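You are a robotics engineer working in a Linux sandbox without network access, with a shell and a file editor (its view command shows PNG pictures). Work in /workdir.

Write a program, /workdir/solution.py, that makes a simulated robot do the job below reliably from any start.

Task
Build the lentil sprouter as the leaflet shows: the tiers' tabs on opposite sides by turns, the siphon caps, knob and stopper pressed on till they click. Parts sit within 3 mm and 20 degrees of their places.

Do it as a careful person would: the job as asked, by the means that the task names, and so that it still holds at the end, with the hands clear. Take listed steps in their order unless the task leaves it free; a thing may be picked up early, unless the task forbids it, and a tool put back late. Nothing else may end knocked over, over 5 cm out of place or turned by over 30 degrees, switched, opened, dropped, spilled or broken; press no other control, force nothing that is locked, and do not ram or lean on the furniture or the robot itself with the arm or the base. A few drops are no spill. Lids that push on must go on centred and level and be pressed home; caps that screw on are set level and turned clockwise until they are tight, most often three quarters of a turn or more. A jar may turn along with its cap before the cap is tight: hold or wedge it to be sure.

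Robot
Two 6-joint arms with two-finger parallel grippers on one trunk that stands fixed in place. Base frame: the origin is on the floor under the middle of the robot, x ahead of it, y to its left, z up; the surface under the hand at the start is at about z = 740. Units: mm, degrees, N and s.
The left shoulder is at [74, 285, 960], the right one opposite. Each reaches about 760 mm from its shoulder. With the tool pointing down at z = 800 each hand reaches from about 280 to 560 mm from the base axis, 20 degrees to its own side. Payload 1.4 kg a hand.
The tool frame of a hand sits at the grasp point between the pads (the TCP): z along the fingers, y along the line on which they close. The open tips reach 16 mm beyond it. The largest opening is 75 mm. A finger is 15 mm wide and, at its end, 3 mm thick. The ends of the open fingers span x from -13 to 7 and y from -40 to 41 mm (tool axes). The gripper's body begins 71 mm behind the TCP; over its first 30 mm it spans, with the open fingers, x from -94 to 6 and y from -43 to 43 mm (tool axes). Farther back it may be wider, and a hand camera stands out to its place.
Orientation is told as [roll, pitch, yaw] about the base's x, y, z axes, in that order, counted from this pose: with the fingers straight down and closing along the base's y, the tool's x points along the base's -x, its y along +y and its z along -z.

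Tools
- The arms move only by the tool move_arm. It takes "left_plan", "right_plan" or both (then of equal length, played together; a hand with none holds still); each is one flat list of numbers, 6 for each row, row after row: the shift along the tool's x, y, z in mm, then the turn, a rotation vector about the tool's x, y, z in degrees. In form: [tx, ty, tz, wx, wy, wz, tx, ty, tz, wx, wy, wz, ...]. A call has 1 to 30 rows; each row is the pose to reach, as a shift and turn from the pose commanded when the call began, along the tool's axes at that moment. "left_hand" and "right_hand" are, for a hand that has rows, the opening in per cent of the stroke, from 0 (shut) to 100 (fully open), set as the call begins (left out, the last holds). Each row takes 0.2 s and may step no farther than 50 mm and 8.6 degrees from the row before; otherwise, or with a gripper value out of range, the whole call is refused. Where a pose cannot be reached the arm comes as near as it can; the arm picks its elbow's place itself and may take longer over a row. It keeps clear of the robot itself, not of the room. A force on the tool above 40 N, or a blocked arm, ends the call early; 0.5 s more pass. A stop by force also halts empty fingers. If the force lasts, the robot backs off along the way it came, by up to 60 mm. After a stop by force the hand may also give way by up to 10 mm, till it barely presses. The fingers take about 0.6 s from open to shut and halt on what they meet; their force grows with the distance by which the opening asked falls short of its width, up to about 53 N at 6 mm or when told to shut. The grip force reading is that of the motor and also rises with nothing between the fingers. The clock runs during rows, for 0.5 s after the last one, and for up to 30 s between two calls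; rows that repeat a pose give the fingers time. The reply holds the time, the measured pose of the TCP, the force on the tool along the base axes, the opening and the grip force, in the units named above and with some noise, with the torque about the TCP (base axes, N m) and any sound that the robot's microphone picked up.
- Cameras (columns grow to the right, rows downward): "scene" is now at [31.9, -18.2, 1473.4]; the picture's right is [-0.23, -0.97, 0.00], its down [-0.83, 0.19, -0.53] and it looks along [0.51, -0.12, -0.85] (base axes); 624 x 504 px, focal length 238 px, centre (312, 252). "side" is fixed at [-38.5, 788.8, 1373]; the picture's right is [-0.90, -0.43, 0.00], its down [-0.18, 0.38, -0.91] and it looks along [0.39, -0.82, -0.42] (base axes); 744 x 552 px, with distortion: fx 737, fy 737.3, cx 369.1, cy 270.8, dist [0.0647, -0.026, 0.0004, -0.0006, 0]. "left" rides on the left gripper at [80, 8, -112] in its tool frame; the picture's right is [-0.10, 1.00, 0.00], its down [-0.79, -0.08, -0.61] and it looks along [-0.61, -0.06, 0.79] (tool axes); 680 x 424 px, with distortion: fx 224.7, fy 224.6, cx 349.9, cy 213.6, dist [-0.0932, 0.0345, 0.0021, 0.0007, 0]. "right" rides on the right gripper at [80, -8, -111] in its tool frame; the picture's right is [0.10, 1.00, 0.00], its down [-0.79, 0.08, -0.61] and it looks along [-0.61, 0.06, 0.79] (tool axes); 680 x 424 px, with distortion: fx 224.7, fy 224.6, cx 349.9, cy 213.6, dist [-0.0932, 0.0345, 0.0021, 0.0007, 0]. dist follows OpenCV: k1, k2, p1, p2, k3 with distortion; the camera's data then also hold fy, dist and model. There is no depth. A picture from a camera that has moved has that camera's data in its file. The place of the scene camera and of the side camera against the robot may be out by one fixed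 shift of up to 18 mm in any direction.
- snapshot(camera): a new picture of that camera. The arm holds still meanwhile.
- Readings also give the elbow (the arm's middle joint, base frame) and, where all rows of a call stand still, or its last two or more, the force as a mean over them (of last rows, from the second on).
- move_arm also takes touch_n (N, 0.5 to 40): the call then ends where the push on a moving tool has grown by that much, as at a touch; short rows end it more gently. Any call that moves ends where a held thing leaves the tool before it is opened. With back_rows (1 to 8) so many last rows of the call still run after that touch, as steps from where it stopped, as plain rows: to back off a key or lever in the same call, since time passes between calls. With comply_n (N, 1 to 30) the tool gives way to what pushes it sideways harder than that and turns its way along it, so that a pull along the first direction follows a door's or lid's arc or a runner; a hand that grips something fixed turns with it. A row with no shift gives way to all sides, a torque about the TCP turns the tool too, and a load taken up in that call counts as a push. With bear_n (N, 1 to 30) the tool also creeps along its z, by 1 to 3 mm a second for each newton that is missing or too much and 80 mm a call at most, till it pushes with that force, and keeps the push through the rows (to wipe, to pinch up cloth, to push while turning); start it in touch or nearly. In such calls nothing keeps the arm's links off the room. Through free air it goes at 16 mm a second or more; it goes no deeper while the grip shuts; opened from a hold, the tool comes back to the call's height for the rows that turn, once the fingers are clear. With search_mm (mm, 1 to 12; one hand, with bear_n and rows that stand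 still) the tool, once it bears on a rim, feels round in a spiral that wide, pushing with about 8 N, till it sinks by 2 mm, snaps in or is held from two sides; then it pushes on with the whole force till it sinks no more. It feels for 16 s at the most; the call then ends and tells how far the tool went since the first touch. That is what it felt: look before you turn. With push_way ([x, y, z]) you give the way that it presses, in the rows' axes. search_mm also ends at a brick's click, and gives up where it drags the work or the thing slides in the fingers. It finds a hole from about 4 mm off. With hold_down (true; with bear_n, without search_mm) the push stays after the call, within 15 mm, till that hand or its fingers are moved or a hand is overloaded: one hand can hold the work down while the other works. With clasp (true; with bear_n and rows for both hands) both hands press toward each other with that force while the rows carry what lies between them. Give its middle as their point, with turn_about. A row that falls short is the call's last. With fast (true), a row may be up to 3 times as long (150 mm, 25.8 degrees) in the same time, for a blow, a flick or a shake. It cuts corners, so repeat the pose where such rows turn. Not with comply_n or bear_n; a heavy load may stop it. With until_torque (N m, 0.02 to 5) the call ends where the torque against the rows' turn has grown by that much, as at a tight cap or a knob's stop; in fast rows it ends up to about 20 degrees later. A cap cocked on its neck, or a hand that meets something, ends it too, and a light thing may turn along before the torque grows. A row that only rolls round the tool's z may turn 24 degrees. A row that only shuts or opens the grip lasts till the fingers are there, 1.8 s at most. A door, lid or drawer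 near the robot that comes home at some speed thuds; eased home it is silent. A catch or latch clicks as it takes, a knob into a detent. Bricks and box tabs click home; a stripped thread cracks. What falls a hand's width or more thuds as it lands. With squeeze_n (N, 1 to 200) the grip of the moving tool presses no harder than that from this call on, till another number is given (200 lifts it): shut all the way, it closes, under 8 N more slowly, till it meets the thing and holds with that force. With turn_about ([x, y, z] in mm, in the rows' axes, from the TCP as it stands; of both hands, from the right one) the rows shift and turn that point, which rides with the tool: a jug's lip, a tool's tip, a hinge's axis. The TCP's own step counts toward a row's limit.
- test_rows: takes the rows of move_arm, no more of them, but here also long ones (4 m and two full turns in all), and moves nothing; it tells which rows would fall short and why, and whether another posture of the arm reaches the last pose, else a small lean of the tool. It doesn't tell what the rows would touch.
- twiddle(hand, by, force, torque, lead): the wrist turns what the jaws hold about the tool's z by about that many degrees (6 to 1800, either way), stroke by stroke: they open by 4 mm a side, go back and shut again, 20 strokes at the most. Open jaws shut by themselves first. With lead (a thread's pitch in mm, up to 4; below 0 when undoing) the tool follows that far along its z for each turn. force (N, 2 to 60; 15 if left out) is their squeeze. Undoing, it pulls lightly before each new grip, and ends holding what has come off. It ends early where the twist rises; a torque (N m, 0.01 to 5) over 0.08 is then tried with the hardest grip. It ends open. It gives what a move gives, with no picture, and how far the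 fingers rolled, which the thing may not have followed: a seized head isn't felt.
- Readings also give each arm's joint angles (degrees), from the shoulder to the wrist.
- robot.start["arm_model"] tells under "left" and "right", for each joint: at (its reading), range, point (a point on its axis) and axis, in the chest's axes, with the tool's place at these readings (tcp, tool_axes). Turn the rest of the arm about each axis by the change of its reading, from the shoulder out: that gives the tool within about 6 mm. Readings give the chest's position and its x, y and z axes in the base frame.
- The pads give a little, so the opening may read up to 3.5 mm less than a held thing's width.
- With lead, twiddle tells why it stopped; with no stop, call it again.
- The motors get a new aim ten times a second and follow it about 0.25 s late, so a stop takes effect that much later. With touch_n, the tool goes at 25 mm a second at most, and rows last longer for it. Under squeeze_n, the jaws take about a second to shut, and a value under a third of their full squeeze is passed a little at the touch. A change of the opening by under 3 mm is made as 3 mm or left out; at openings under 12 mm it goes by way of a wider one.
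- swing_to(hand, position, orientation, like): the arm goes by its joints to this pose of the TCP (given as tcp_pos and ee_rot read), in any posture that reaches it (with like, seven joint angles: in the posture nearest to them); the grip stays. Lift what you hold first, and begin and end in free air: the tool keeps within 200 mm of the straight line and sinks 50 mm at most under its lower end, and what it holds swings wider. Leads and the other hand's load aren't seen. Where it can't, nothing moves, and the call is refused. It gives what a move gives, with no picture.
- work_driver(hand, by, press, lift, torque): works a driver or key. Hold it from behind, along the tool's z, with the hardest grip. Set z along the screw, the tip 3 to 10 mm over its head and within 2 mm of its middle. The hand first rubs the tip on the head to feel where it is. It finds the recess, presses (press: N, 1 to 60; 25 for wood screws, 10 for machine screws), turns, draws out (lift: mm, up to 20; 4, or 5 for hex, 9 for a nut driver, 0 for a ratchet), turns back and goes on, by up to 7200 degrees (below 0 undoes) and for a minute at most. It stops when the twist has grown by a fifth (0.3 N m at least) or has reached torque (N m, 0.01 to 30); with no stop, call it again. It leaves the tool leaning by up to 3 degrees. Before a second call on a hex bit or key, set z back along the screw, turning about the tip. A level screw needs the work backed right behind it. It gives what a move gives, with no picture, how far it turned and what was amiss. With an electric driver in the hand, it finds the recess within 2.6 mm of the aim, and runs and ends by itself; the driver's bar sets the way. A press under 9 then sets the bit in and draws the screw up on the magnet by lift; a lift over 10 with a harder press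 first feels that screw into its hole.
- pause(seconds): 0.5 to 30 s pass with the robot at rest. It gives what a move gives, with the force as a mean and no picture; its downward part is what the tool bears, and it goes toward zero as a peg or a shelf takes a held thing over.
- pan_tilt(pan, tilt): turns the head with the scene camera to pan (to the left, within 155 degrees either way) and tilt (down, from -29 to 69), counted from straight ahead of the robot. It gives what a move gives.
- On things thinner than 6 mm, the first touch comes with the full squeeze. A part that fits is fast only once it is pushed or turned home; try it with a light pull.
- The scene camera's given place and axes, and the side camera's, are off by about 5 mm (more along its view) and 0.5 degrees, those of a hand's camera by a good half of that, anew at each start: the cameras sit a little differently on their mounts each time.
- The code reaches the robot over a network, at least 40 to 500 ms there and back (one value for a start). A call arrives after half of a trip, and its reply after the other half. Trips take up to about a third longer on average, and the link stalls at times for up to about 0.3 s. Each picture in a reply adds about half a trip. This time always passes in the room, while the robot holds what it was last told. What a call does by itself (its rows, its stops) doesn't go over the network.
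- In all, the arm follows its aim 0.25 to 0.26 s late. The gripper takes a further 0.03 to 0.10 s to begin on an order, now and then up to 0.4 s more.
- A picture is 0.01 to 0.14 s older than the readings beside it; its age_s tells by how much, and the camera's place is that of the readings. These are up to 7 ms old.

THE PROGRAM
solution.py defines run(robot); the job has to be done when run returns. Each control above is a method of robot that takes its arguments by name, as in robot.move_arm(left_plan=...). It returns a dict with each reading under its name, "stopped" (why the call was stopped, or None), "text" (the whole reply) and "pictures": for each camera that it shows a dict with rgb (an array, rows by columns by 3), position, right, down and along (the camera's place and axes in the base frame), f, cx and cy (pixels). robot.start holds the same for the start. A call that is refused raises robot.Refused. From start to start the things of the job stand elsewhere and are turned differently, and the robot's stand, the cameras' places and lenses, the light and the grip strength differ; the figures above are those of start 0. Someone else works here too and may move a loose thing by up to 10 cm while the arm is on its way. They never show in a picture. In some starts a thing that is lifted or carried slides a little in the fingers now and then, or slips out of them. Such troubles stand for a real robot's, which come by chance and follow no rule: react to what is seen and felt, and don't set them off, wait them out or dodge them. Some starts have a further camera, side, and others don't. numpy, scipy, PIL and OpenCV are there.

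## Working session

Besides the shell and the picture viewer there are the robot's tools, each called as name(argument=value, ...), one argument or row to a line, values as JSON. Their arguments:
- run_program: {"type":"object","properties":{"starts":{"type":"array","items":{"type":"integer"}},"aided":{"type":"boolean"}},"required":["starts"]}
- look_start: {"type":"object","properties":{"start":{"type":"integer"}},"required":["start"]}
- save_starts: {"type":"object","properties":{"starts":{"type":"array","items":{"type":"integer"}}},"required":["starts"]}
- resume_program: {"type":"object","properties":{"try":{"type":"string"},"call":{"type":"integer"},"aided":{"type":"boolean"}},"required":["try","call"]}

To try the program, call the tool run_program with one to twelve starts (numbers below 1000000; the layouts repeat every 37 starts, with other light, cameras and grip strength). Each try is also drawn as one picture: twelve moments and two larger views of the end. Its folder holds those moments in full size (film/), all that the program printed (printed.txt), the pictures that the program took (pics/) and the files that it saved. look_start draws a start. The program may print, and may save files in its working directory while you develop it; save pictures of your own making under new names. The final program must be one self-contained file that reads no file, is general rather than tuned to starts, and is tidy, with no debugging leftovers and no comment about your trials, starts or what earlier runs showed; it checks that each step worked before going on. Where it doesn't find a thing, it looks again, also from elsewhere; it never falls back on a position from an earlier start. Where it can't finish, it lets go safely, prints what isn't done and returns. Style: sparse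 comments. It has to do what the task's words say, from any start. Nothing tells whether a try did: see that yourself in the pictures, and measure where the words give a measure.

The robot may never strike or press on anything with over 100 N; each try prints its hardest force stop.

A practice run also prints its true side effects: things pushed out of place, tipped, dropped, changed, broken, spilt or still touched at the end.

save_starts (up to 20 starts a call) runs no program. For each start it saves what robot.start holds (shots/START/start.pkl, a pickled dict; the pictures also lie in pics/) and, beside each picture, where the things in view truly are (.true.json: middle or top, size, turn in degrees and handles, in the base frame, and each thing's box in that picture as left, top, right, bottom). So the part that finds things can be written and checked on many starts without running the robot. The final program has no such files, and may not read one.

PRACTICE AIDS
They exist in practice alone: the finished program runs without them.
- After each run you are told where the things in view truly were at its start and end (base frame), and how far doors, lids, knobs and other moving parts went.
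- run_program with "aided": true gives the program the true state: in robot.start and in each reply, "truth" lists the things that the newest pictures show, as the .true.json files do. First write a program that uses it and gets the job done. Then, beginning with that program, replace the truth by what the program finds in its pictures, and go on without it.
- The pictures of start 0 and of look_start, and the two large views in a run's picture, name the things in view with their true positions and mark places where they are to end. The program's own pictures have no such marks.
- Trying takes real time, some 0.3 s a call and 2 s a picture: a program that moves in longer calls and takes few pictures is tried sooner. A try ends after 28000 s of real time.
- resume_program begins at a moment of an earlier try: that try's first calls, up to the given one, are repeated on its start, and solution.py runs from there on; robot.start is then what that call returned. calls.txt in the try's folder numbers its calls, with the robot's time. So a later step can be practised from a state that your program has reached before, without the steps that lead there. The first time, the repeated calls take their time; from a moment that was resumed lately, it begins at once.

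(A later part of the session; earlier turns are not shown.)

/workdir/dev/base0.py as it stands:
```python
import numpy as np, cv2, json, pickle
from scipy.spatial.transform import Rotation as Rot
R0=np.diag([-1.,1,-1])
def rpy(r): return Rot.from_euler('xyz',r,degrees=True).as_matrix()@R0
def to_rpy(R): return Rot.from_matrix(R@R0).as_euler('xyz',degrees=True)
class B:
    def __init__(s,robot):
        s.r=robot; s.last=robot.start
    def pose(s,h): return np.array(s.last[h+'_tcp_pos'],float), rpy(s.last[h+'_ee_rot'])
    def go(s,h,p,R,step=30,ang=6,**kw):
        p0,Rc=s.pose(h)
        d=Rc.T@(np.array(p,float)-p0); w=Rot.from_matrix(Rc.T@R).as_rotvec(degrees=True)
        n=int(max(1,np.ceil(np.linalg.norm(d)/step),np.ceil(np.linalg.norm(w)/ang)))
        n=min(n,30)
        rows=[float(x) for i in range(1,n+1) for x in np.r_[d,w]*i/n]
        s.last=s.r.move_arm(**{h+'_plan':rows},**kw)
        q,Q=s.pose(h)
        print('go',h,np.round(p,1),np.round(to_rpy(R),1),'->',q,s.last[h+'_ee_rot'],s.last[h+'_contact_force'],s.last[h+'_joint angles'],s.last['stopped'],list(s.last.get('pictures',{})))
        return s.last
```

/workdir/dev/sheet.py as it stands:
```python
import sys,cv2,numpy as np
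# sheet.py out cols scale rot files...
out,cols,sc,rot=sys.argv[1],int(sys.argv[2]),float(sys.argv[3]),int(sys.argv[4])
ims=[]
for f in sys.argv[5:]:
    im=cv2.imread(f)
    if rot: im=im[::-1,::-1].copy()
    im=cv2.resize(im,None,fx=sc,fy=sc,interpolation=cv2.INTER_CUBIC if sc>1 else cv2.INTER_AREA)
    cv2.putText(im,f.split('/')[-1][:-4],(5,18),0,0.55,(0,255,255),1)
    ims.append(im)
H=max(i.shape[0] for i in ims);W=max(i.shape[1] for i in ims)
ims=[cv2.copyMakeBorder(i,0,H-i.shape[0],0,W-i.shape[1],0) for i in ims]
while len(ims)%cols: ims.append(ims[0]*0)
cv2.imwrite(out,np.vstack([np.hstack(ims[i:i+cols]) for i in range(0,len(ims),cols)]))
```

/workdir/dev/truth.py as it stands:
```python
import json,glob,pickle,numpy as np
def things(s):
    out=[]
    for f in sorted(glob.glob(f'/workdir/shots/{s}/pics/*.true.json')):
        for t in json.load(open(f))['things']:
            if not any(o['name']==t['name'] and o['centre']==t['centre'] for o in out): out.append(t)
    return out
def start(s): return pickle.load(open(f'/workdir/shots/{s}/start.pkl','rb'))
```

View /workdir/dev/a.png

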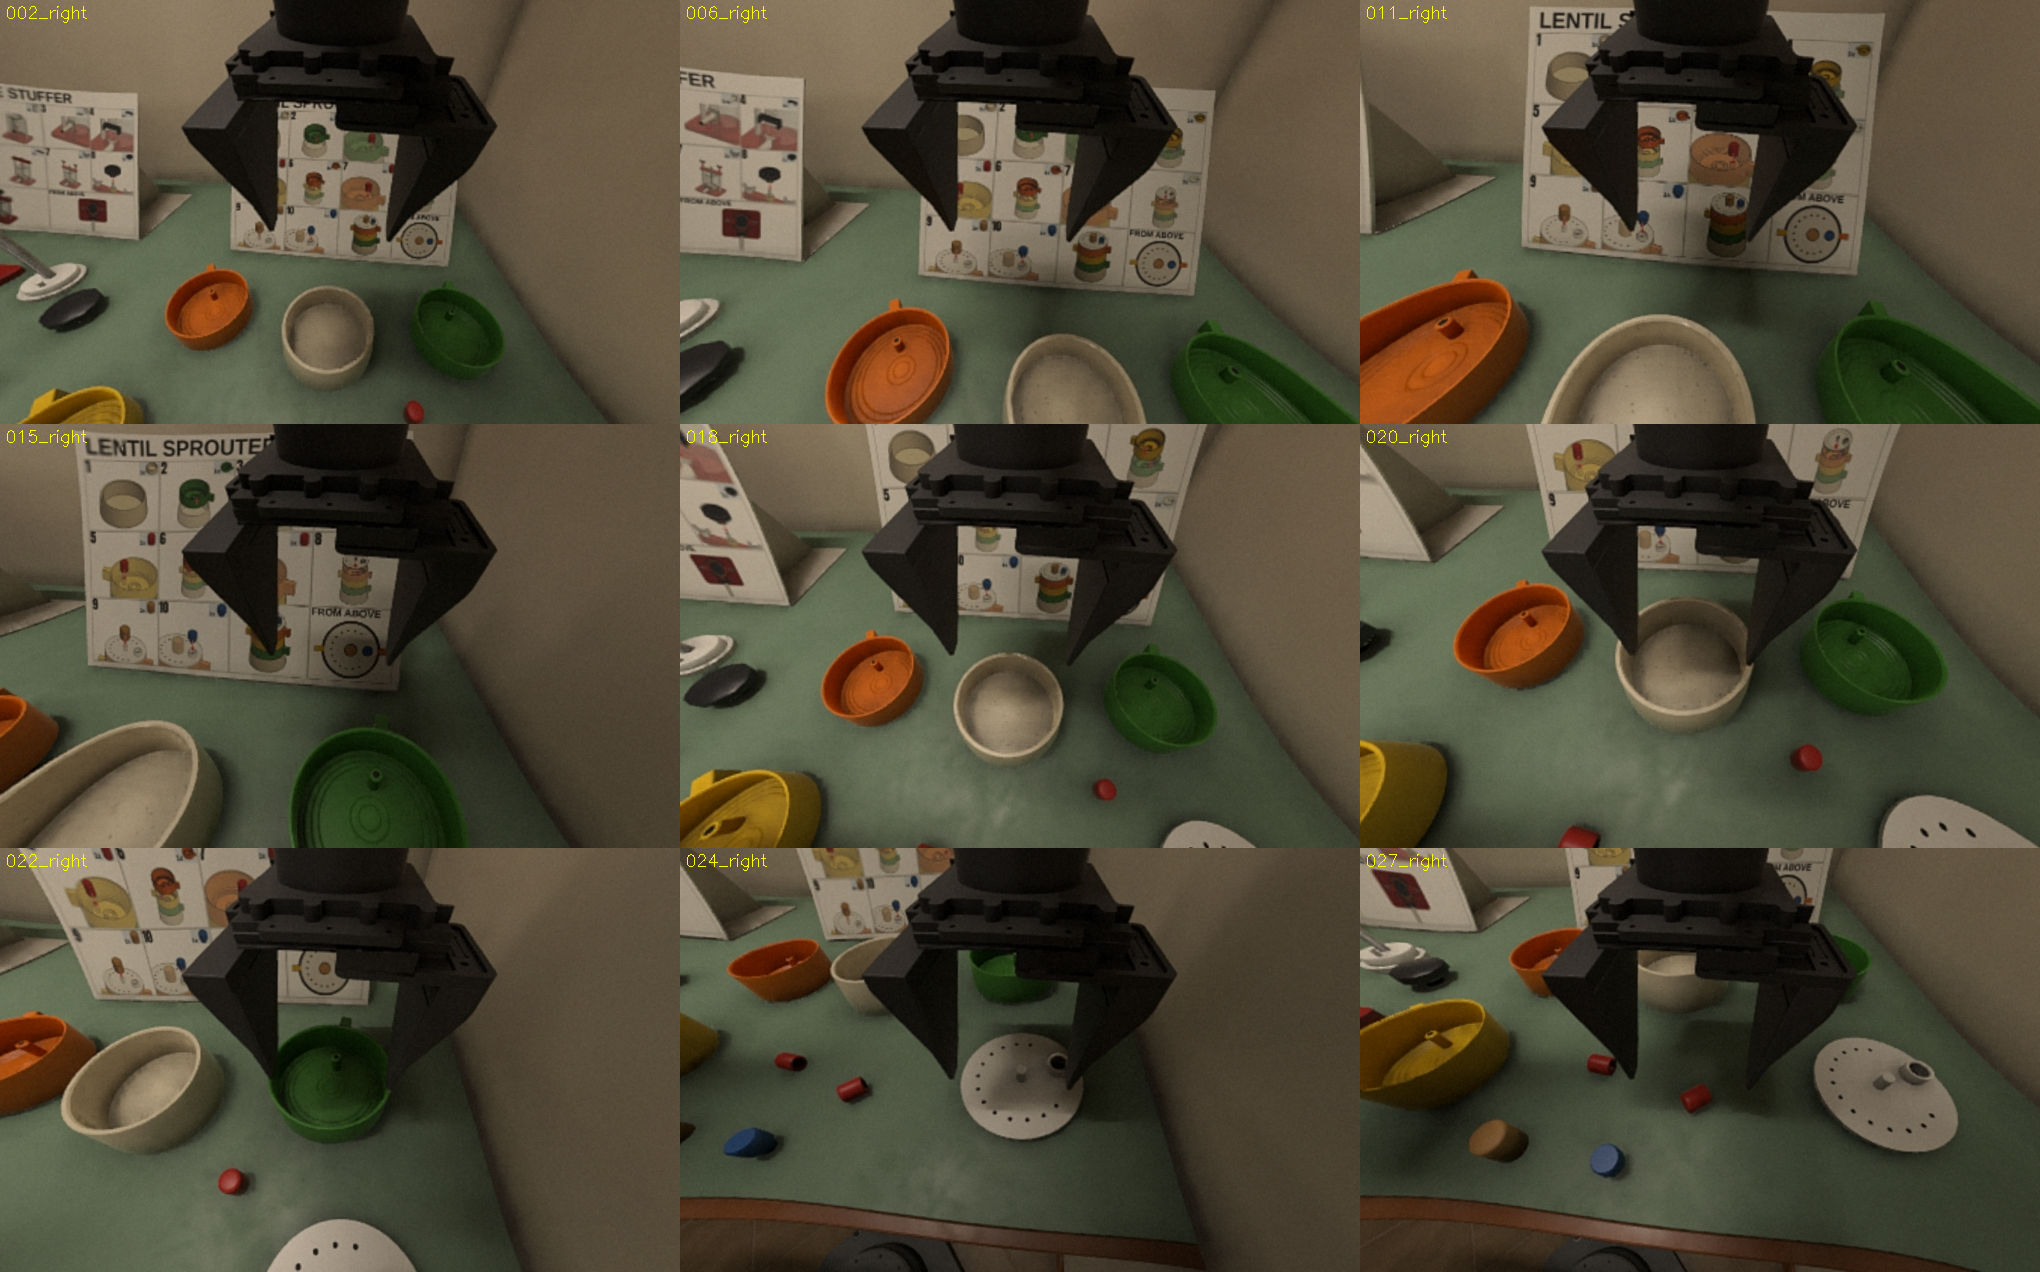

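```bash
cd /workdir/dev; python3 -c "
import cv2,numpy as np
P='../runs/004_start3/pics/'
a=cv2.imread(P+'015_right.png')[::-1,::-1][0:275,70:410]
b=cv2.imread(P+'011_right.png')[::-1,::-1][0:275,160:530]
im=np.hstack([a,b]).astype(float)*1.4
cv2.imwrite('a.png',cv2.resize(np.clip(im,0,255).astype('uint8'),None,fx=2.7,fy=2.7,interpolation=cv2.INTER_CUBIC))
"
```

```text
(no output)
```

View /workdir/dev/a.png

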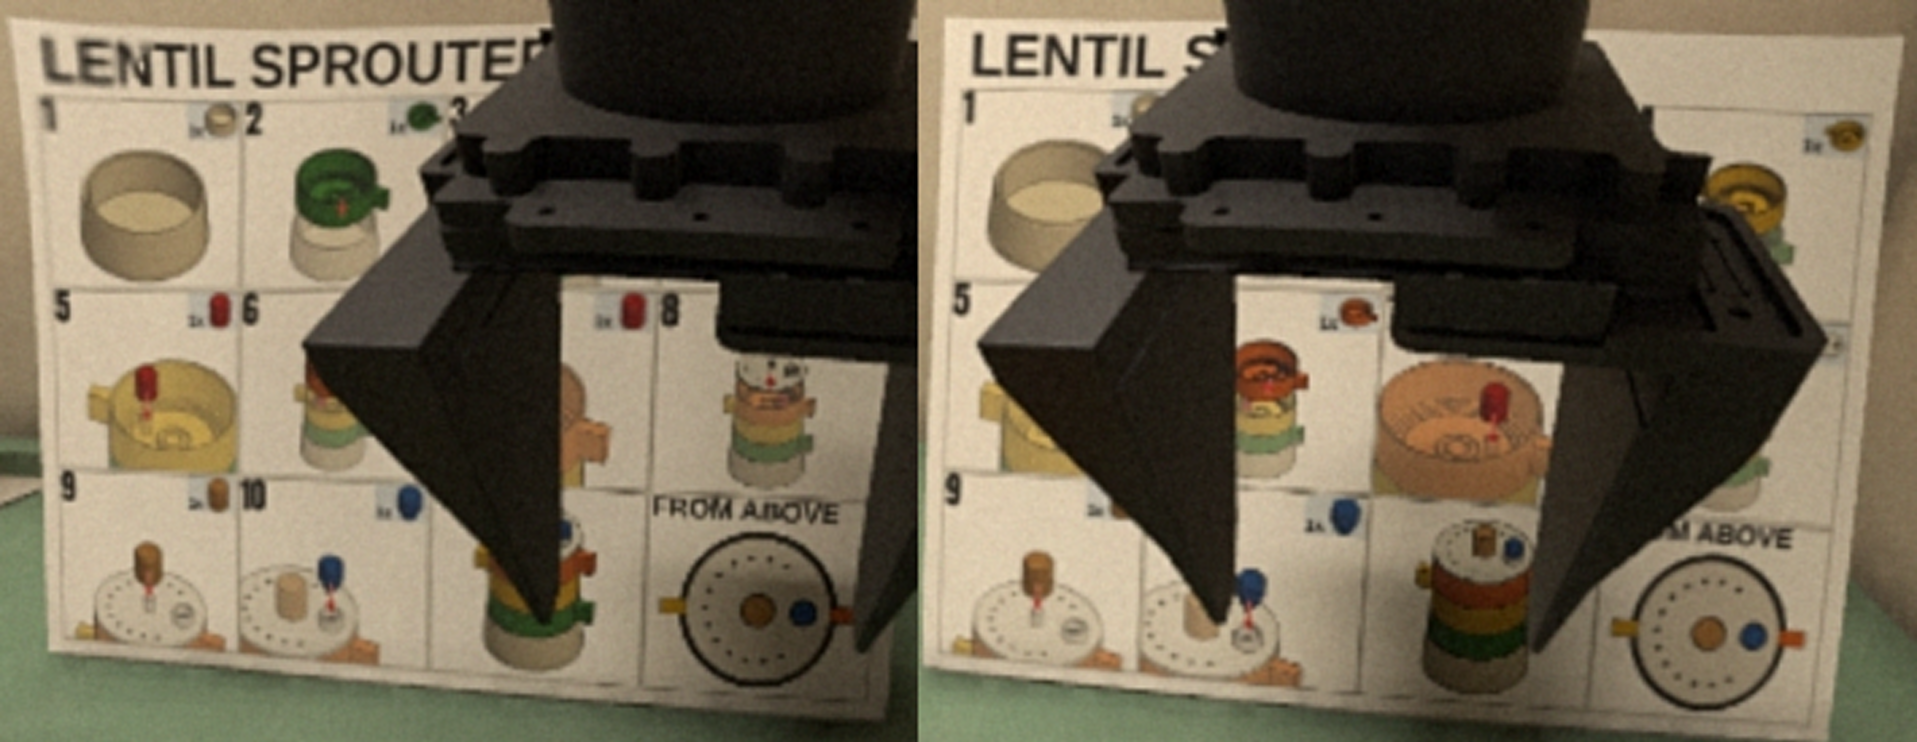

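```bash
cd /workdir
cat dev/base0.py > solution.py; cat >> solution.py <<'E'
def run(robot):
    b=B(robot)
    b.go('left',[250,250,1000],rpy([0,0,0]))
    h='right'
    log=[]
    def shot():
        r=robot.snapshot(camera='right'); log.append((b.last,r))
    def look(target,yaw,pitch,dist,side=0,up=0):
        R=rpy([0,pitch,yaw])
        p=np.array(target)-R@np.array([up,side,dist])
        b.go(h,p,R); b.go(h,p,R); shot()
    b.go(h,[380,-250,900],rpy([0,0,0]))
    # yellow tier
    b.go(h,[330,-50,900],rpy([0,0,40]))
    Y=[360.4,31.5,782]
    look(Y,40,0,45,0,25)
    look(Y,0,0,35,0,25)
    look(Y,90,0,35,0,25)
    look(Y,-45,0,35,0,25)
    look(Y,45,-25,50,0,15)
    look(Y,45,-40,70,0,15)
    look(Y,45,15,40,0,40)
    robot.snapshot(camera='side')
    b.go(h,[350,-100,900],rpy([0,0,0]))
    Bw=[508,-189,790]
    look(Bw,0,0,35,0,25)
    look(Bw,0,-30,60,0,15)
    look(Bw,50,0,35,0,25)
    b.go(h,[400,-300,880],rpy([0,0,0]))
    L=[366,-381,752]
    look(L,0,0,35,0,25)
    look(L,-40,0,35,0,25)
    look(L,-40,-30,60,0,15)
    look(L,-20,-40,50,0,10)
    b.go(h,[400,-300,880],rpy([0,0,0]))
    look([436,-291,751],0,0,30,0,25)
    look([436,-291,751],0,-40,40,0,15)
    look([341,-223,749],30,0,30,0,25)
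    look([341,-223,749],-30,0,30,0,25)
    look([285,-168,752],0,0,30,0,25)
    look([285,-168,752],60,-35,40,0,15)
    look([287,-79,754],20,0,30,0,25)
    look([287,-79,754],60,-35,45,0,15)
    b.go(h,[400,-200,880],rpy([0,0,0]))
    for g in (100,60,30,0):
        b.last=robot.move_arm(right_plan=[0]*18,right_hand=g); print(g,b.last['right_finger_gap']); shot()
        robot.snapshot(camera='side')
    pickle.dump((robot.start,log),open('log.pkl','wb'))
E
```

```text
(no output)
```

run_program(
  starts=[3],
)

```text
start 3: the program ran to its end; ended at 90 s after 86 calls; force stops 0; side effects: none; picture: runs/005_start3/film.png
truly, at the start (base frame, mm): sprouter catch bowl middle [508.0, -189.0, 765.0], turned -89.0 degrees; green sprouting tier middle [540.0, -360.0, 761.0], turned -9.0 degrees; yellow sprouting tier middle [367.0, 39.0, 761.0], turned 49.0 degrees; orange sprouting tier middle [533.0, -13.0, 761.0], turned 29.0 degrees; sprouter lid middle [366.0, -381.0, 752.0], turned -69.0 degrees; siphon cap middle [368.0, -132.0, 749.0], turned -97.0 degrees; siphon cap middle [341.0, -223.0, 749.0], turned -52.0 degrees; siphon cap middle [436.0, -291.0, 751.0], turned -102.0 degrees; wooden lid knob middle [287.0, -79.0, 754.0], turned 59.0 degrees; filler stopper middle [285.0, -168.0, 752.0], turned 62.0 degrees; vent cap middle [307.0, 188.0, 748.0], turned -89.0 degrees; stuffer crosshead middle [402.0, 250.0, 751.0], turned -85.0 degrees; hand wheel middle [497.0, 186.0, 752.0], turned -89.0 degrees; wing nut middle [310.0, 328.0, 750.0], turned -59.0 degrees; stuffer piston middle [541.0, 282.0, 822.0], turned -149.0 degrees; wing nut middle [309.0, 413.0, 750.0], turned -119.0 degrees
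truly, at the end (base frame, mm): sprouter catch bowl middle [508.0, -189.0, 765.0], turned -89.0 degrees; green sprouting tier middle [540.0, -360.0, 761.0], turned -9.0 degrees; yellow sprouting tier middle [367.0, 39.0, 761.0], turned 49.0 degrees; orange sprouting tier middle [533.0, -13.0, 761.0], turned 29.0 degrees; sprouter lid middle [366.0, -381.0, 752.0], turned -69.0 degrees; siphon cap middle [368.0, -132.0, 749.0], turned -97.0 degrees; siphon cap middle [341.0, -223.0, 749.0], turned -52.0 degrees; siphon cap middle [436.0, -291.0, 751.0], turned -102.0 degrees; wooden lid knob middle [287.0, -79.0, 754.0], turned 59.0 degrees; filler stopper middle [285.0, -168.0, 752.0], turned 62.0 degrees; vent cap middle [307.0, 188.0, 748.0], turned -89.0 degrees; wing nut middle [310.0, 328.0, 750.0], turned -59.0 degrees; stuffer crosshead middle [402.0, 250.0, 751.0], turned -85.0 degrees; wing nut middle [309.0, 413.0, 750.0], turned -119.0 degrees; hand wheel middle [497.0, 186.0, 752.0], turned -89.0 degrees; leaflet middle [757.0, -185.0, 873.0], turned -89.0 degrees
60.6 -290.2  780.9] [-0.1, 0.0, 0.0] [2.7, 0.1, 3.7] [1.3, 48.9, 0.0, 81.3, 49.8, 90.1, 1.3] None []
go right [ 421.8 -291.   791.3] [  0. -40.   0.] -> [ 420.6 -290.   788.4] [0.7, -39.7, -0.2] [1.3, -0.3, -1.1] [1.7, 17.9, 0.0, 142.2, -19.8, 90.6, 1.5] None []
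go right [ 421.8 -291.   791.3] [  0. -40.   0.] -> [ 420.5 -290.1  790.9] [-0.1, -40.1, -0.1] [-0.6, 0.9, 0.6] [2.1, 17.3, 0.0, 142.5, -19.9, 91.5, 1.6] None []
go right [ 362.7 -210.5  779. ] [ 0.  0. 30.] -> [ 366.2 -212.5  780.4] [-0.5, -0.5, 29.7] [-0.9, -0.6, 0.3] [17.8, 33.0, 0.0, 110.2, 36.2, 90.3, -11.9] None []
go right [ 362.7 -210.5  779. ] [ 0.  0. 30.] -> [ 362.5 -210.   778.9] [-0.1, -0.1, 30.1] [0.8, 0.6, 0.4] [18.2, 33.2, 0.0, 110.4, 36.3, 90.1, -11.8] None []
go right [ 362.7 -235.5  779. ] [  0.   0. -30.] -> [ 361.  -234.9  778.4] [-0.3, 0.7, -29.4] [1.2, 0.0, 0.1] [7.2, 31.2, 0.0, 114.2, 35.3, 89.8, 36.6] None []
go right [ 362.7 -235.5  779. ] [  0.   0. -30.] -> [ 361.5 -235.8  778.4] [0.2, 0.0, -30.1] [0.8, 0.6, -1.1] [7.0, 30.5, 0.0, 115.1, 34.3, 89.8, 37.1] None []
go right [ 310. -168.  782.] [0. 0. 0.] -> [ 313.3 -166.8  781.9] [0.0, -0.2, -0.6] [1.4, 1.0, -0.9] [24.1, 27.2, 0.0, 119.7, 32.9, 90.1, 24.7] None []
go right [ 310. -168.  782.] [0. 0. 0.] -> [ 308.4 -169.   781.5] [-0.1, 0.2, -0.2] [0.4, 0.0, -0.8] [24.1, 26.7, 0.0, 120.7, 32.7, 90.0, 24.3] None []
go right [ 279.7 -177.2  793.4] [ -0. -35.  60.] -> [ 279.  -177.5  793.3] [-0.1, -34.8, 60.1] [0.4, 0.1, -0.7] [20.7, -0.2, 0.0, 157.9, -5.9, 68.8, -34.0] None []
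go right [ 279.7 -177.2  793.4] [ -0. -35.  60.] -> [ 279.2 -178.   793.4] [-0.1, -34.8, 60.2] [-0.6, -0.1, -0.4] [20.6, -0.3, 0.0, 157.9, -5.9, 68.8, -34.1] None []
go right [310.5 -70.4 784. ] [ 0.  0. 20.] -> [311.7 -67.2 787.5] [0.6, -0.7, 20.4] [-0.9, -0.8, 0.1] [40.1, 35.8, 0.0, 103.3, 40.1, 89.7, 19.7] None []
go right [310.5 -70.4 784. ] [ 0.  0. 20.] -> [311.  -71.1 783.9] [0.0, 0.3, 20.0] [-0.5, -1.4, 0.2] [39.8, 36.7, 0.0, 103.0, 40.6, 89.9, 19.8] None []
go right [280.2 -90.7 799.5] [ -0. -35.  60.] -> [279.2 -92.3 797.7] [-0.2, -34.6, 59.7] [-0.2, 0.8, -0.5] [39.8, 7.2, 0.0, 149.2, -9.4, 79.0, -16.6] None []
go right [280.2 -90.7 799.5] [ -0. -35.  60.] -> [281.  -90.9 799.4] [-0.2, -35.0, 59.9] [-1.1, -0.4, 0.5] [39.6, 7.0, 0.0, 148.9, -9.3, 78.7, -16.8] None []
go right [ 400 -200  880] [0. 0. 0.] -> [ 400.7 -198.4  879.2] [0.5, -0.3, 0.9] [-2.1, -0.5, -0.1] [14.7, 30.3, 0.0, 89.1, 60.1, 89.6, 13.8] None []
100 75.0
60 45.0
30 22.9
0 0.0
```

```bash
cd /workdir/dev; ls ../runs/005_start3 ../runs/005_start3/pics | grep -v json | tr '\n' ' '; cat > crop.py <<'E'
import sys,cv2,numpy as np
# crop.py out cols scale gain x0 y0 x1 y1 rot files...
out,cols,sc,g=sys.argv[1],int(sys.argv[2]),float(sys.argv[3]),float(sys.argv[4])
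x0,y0,x1,y1,rot=map(int,sys.argv[5:10])
ims=[]
for f in sys.argv[10:]:
    im=cv2.imread(f)[y0:y1,x0:x1]
    if rot: im=im[::-1,::-1].copy()
    im=np.clip(im*g,0,255).astype('uint8')
    im=cv2.resize(im,None,fx=sc,fy=sc,interpolation=cv2.INTER_CUBIC if sc>1 else cv2.INTER_AREA)
    cv2.putText(im,f.split('/')[-1][:-4],(5,18),0,0.55,(0,255,255),1)
    ims.append(im)
while len(ims)%cols: ims.append(ims[0]*0)
cv2.imwrite(out,np.vstack([np.hstack(ims[i:i+cols]) for i in range(0,len(ims),cols)]))
E
F=($(ls ../runs/005_start3/pics/*right.png)); python3 crop.py a.png 3 2.2 1.3 210 0 490 250 1 ${F[1]} ${F[3]} ${F[5]} ${F[6]} ${F[8]} ${F[9]}; python3 crop.py b.png 4 2.2 1.3 250 20 470 230 1 ${F[@]:11:12}
```

```text
../runs/005_start3: calls.txt film film.png log.pkl pics printed.txt solution.py  ../runs/005_start3/pics: 000_left.png 000_right.png 000_scene.png 000_side.png 007_right.png 011_right.png 014_right.png 018_right.png 022_right.png 025_right.png 028_right.png 029_side.png 035_right.png 038_right.png 042_right.png 047_right.png 050_right.png 054_right.png 057_right.png 062_right.png 065_right.png 069_right.png 072_right.png 076_right.png 079_right.png 083_right.png 086_right.png 090_right.png 091_side.png 093_right.png 094_side.png 096_right.png 097_side.png 100_right.png 101_side.png 
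```

View /workdir/dev/a.png

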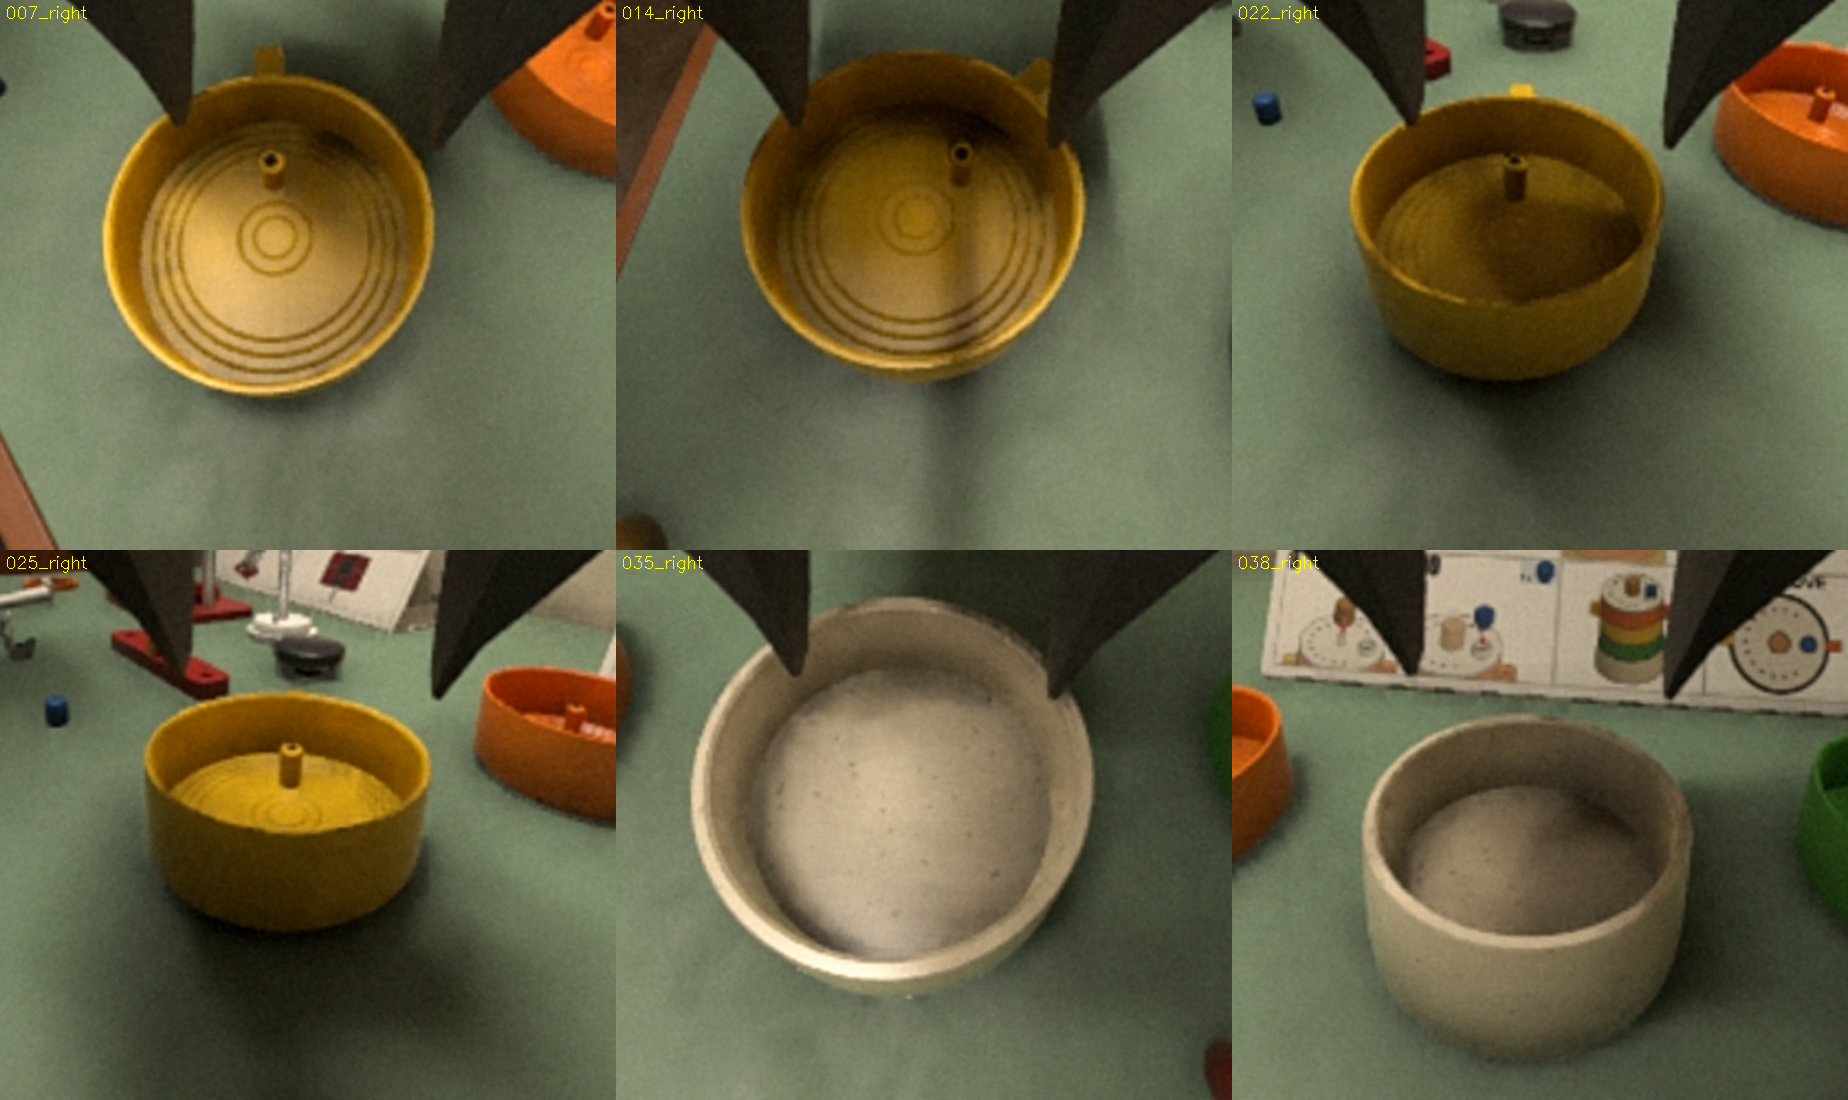

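View /workdir/dev/b.png

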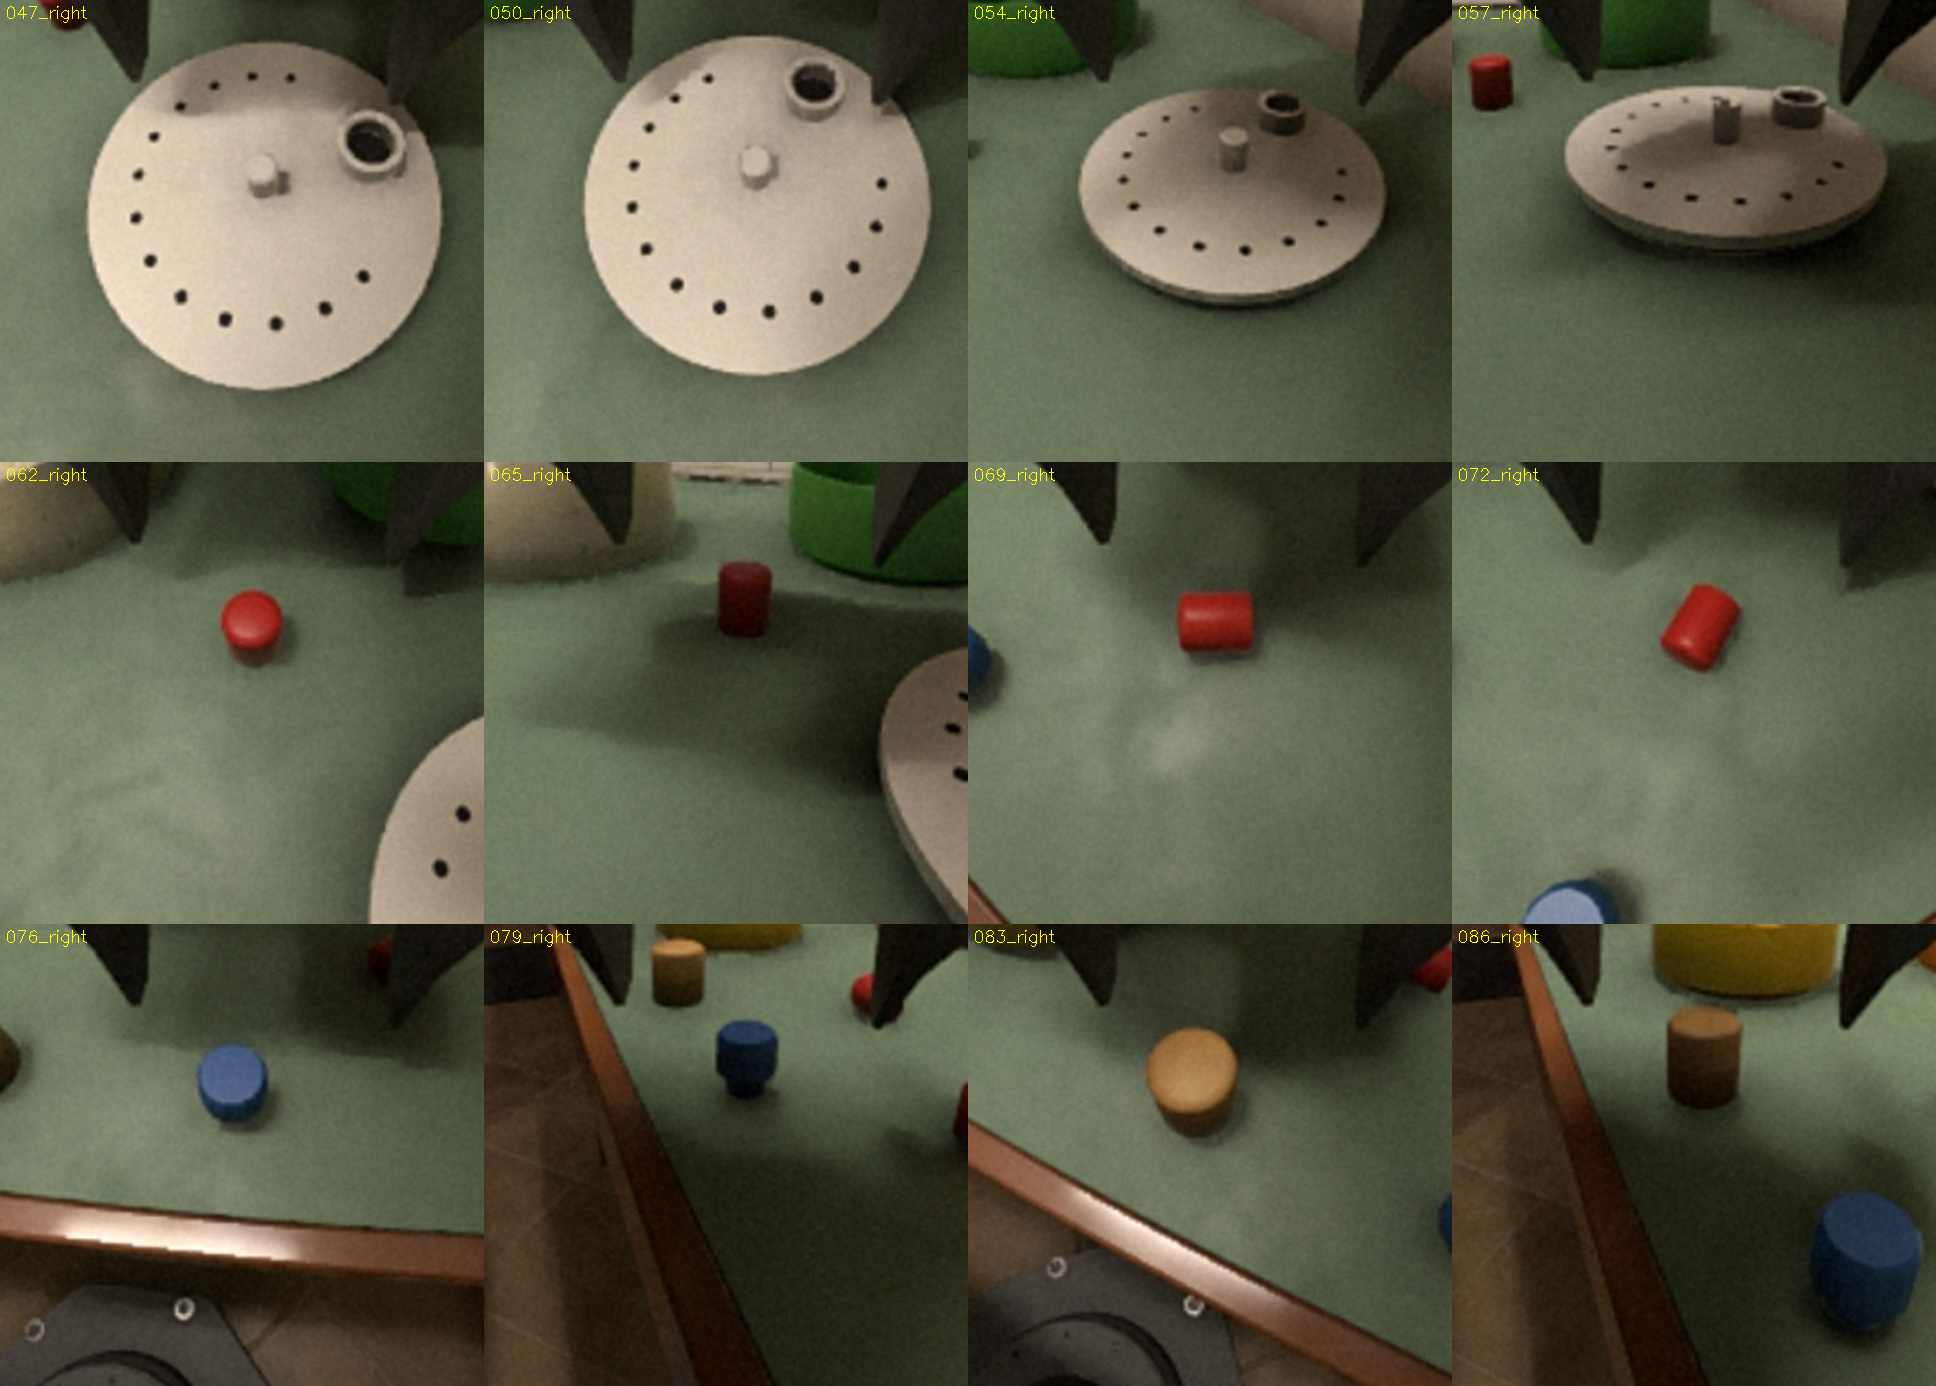

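```bash
cd /workdir/dev; cat > cam.py <<'E'
import numpy as np, cv2, json
from scipy.spatial.transform import Rotation as Rot
class View:
    def __init__(s,pic):
        s.img=np.asarray(pic['rgb'],np.float32)
        U,_,Vt=np.linalg.svd(np.column_stack([pic['right'],pic['down'],pic['along']])); s.R=U@Vt
        s.C=np.array(pic['position'],float)
        s.f=np.array([pic['f'],pic.get('fy',pic['f'])]); s.c=np.array([pic['cx'],pic['cy']],float)
        s.k=np.array(pic.get('dist',np.zeros(5)),float)
    def pix(s,q):
        x=q[...,:2]/np.maximum(q[...,2:],1e-3); r2=(x**2).sum(-1,keepdims=True); k=s.k
        xy=x[...,:1]*x[...,1:]
        d=x*(1+r2*(k[0]+r2*(k[1]+r2*k[4])))+np.concatenate([2*k[2]*xy+k[3]*(r2+2*x[...,:1]**2),k[2]*(r2+2*x[...,1:]**2)+2*k[3]*xy],-1)
        return d*s.f+s.c
    def project(s,P): return s.pix((np.asarray(P,float)-s.C)@s.R)
    def rays(s,uv):
        uv=np.asarray(uv,float); x=(uv-s.c)/s.f
        for _ in range(12):
            x=x+(uv-s.pix(np.concatenate([x,np.ones_like(x[...,:1])],-1)))/s.f
        return np.concatenate([x,np.ones_like(x[...,:1])],-1)@s.R.T
    def on_plane(s,uv,z):
        d=s.rays(uv); return s.C+d*((z-s.C[2])/d[...,2:])
def load(f):
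    p=json.load(open(f[:-4]+'.json')); p['rgb']=cv2.imread(f)[:,:,::-1].copy(); return p
E
python3 -c "
from truth import *; from cam import *
np.set_printoptions(precision=2,suppress=True,linewidth=200)
keys={'green':'green','yellow':'yellow','orange':'orange','bowl':'bowl','sprouter lid':'lid','siphon':'cap','knob':'knob','stopper':'stop'}
D={}; tabs=[]
for s in range(37):
    d=start(s)
    for c in ['scene','left','right']:
        v=View(d['pictures'][c]); im=v.img
        L=np.log(cv2.GaussianBlur(im,(0,0),0.7)+4); ch=np.dstack([L[...,0]-L[...,1],L[...,2]-L[...,1]])
        m=(ch[...,0]<-0.05)&(ch[...,0]>-0.5)&(ch[...,1]>-0.5)&(ch[...,1]<0.05)&(im[...,1]>60)
        t=np.median(ch[m],0); tabs.append(np.r_[t,np.median(im[m][:,1]),m.mean()])
        for th in json.load(open(f'../shots/{s}/pics/000_{c}.true.json'))['things']:
            for k,n in keys.items():
                if k in th['name'] and 'box' in th:
                    x0,y0,x1,y1=th['box']; 
                    b=ch[y0:y1+1,x0:x1+1].reshape(-1,2)-t; g=im[y0:y1+1,x0:x1+1].reshape(-1,3)
                    ok=(np.hypot(*b.T)>0.2)&(g.max(1)>55)
                    if ok.sum()>10: D.setdefault(n,[]).append(np.r_[np.median(b[ok],0),np.median(g[ok].max(1))/tabs[-1][2]])
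print('table',np.percentile(tabs,[0,5,50,95,100],axis=0))
for n,v in D.items(): print(n,len(v),np.percentile(v,[2,10,50,90,98],axis=0).T.ravel())
"

```

```text
table [[ -0.24  -0.3   89.     0.04]
 [ -0.19  -0.27  95.     0.06]
 [ -0.12  -0.2  121.     0.15]
 [ -0.07  -0.14 158.     0.28]
 [ -0.06  -0.08 184.     0.36]]
bowl 98 [ 0.21  0.21  0.21  0.22  0.23 -0.05 -0.04 -0.    0.01  0.03  0.87  1.11  1.32  1.43  1.45]
green 101 [-0.43 -0.42 -0.4  -0.33  0.15 -0.7  -0.68 -0.66 -0.55  0.15  0.52  0.58  0.66  0.73  0.76]
yellow 108 [ 0.24  0.33  0.37  0.4   0.41 -1.46 -1.34 -1.12 -0.68 -0.38  0.72  0.91  1.17  1.36  1.48]
orange 96 [ 0.51  0.7   0.79  0.82  0.82 -1.05 -1.01 -0.87 -0.51 -0.25  0.94  1.04  1.2   1.34  1.43]
lid 105 [ 0.16  0.17  0.19  0.22  0.68 -0.25  0.05  0.09  0.12  0.13  0.61  0.96  1.17  1.6   1.71]
cap 293 [ 0.62  0.67  0.84  0.99  1.06 -0.06 -0.03  0.    0.02  0.04  0.66  0.79  1.01  1.14  1.2 ]
knob 104 [ 0.33  0.35  0.38  0.41  0.42 -0.31 -0.29 -0.23 -0.19 -0.16  0.88  0.95  1.16  1.39  1.51]
stop 106 [-0.32 -0.29 -0.21 -0.11  0.55  0.05  0.44  0.53  0.57  0.61  0.54  0.71  0.89  1.06  1.17]
```

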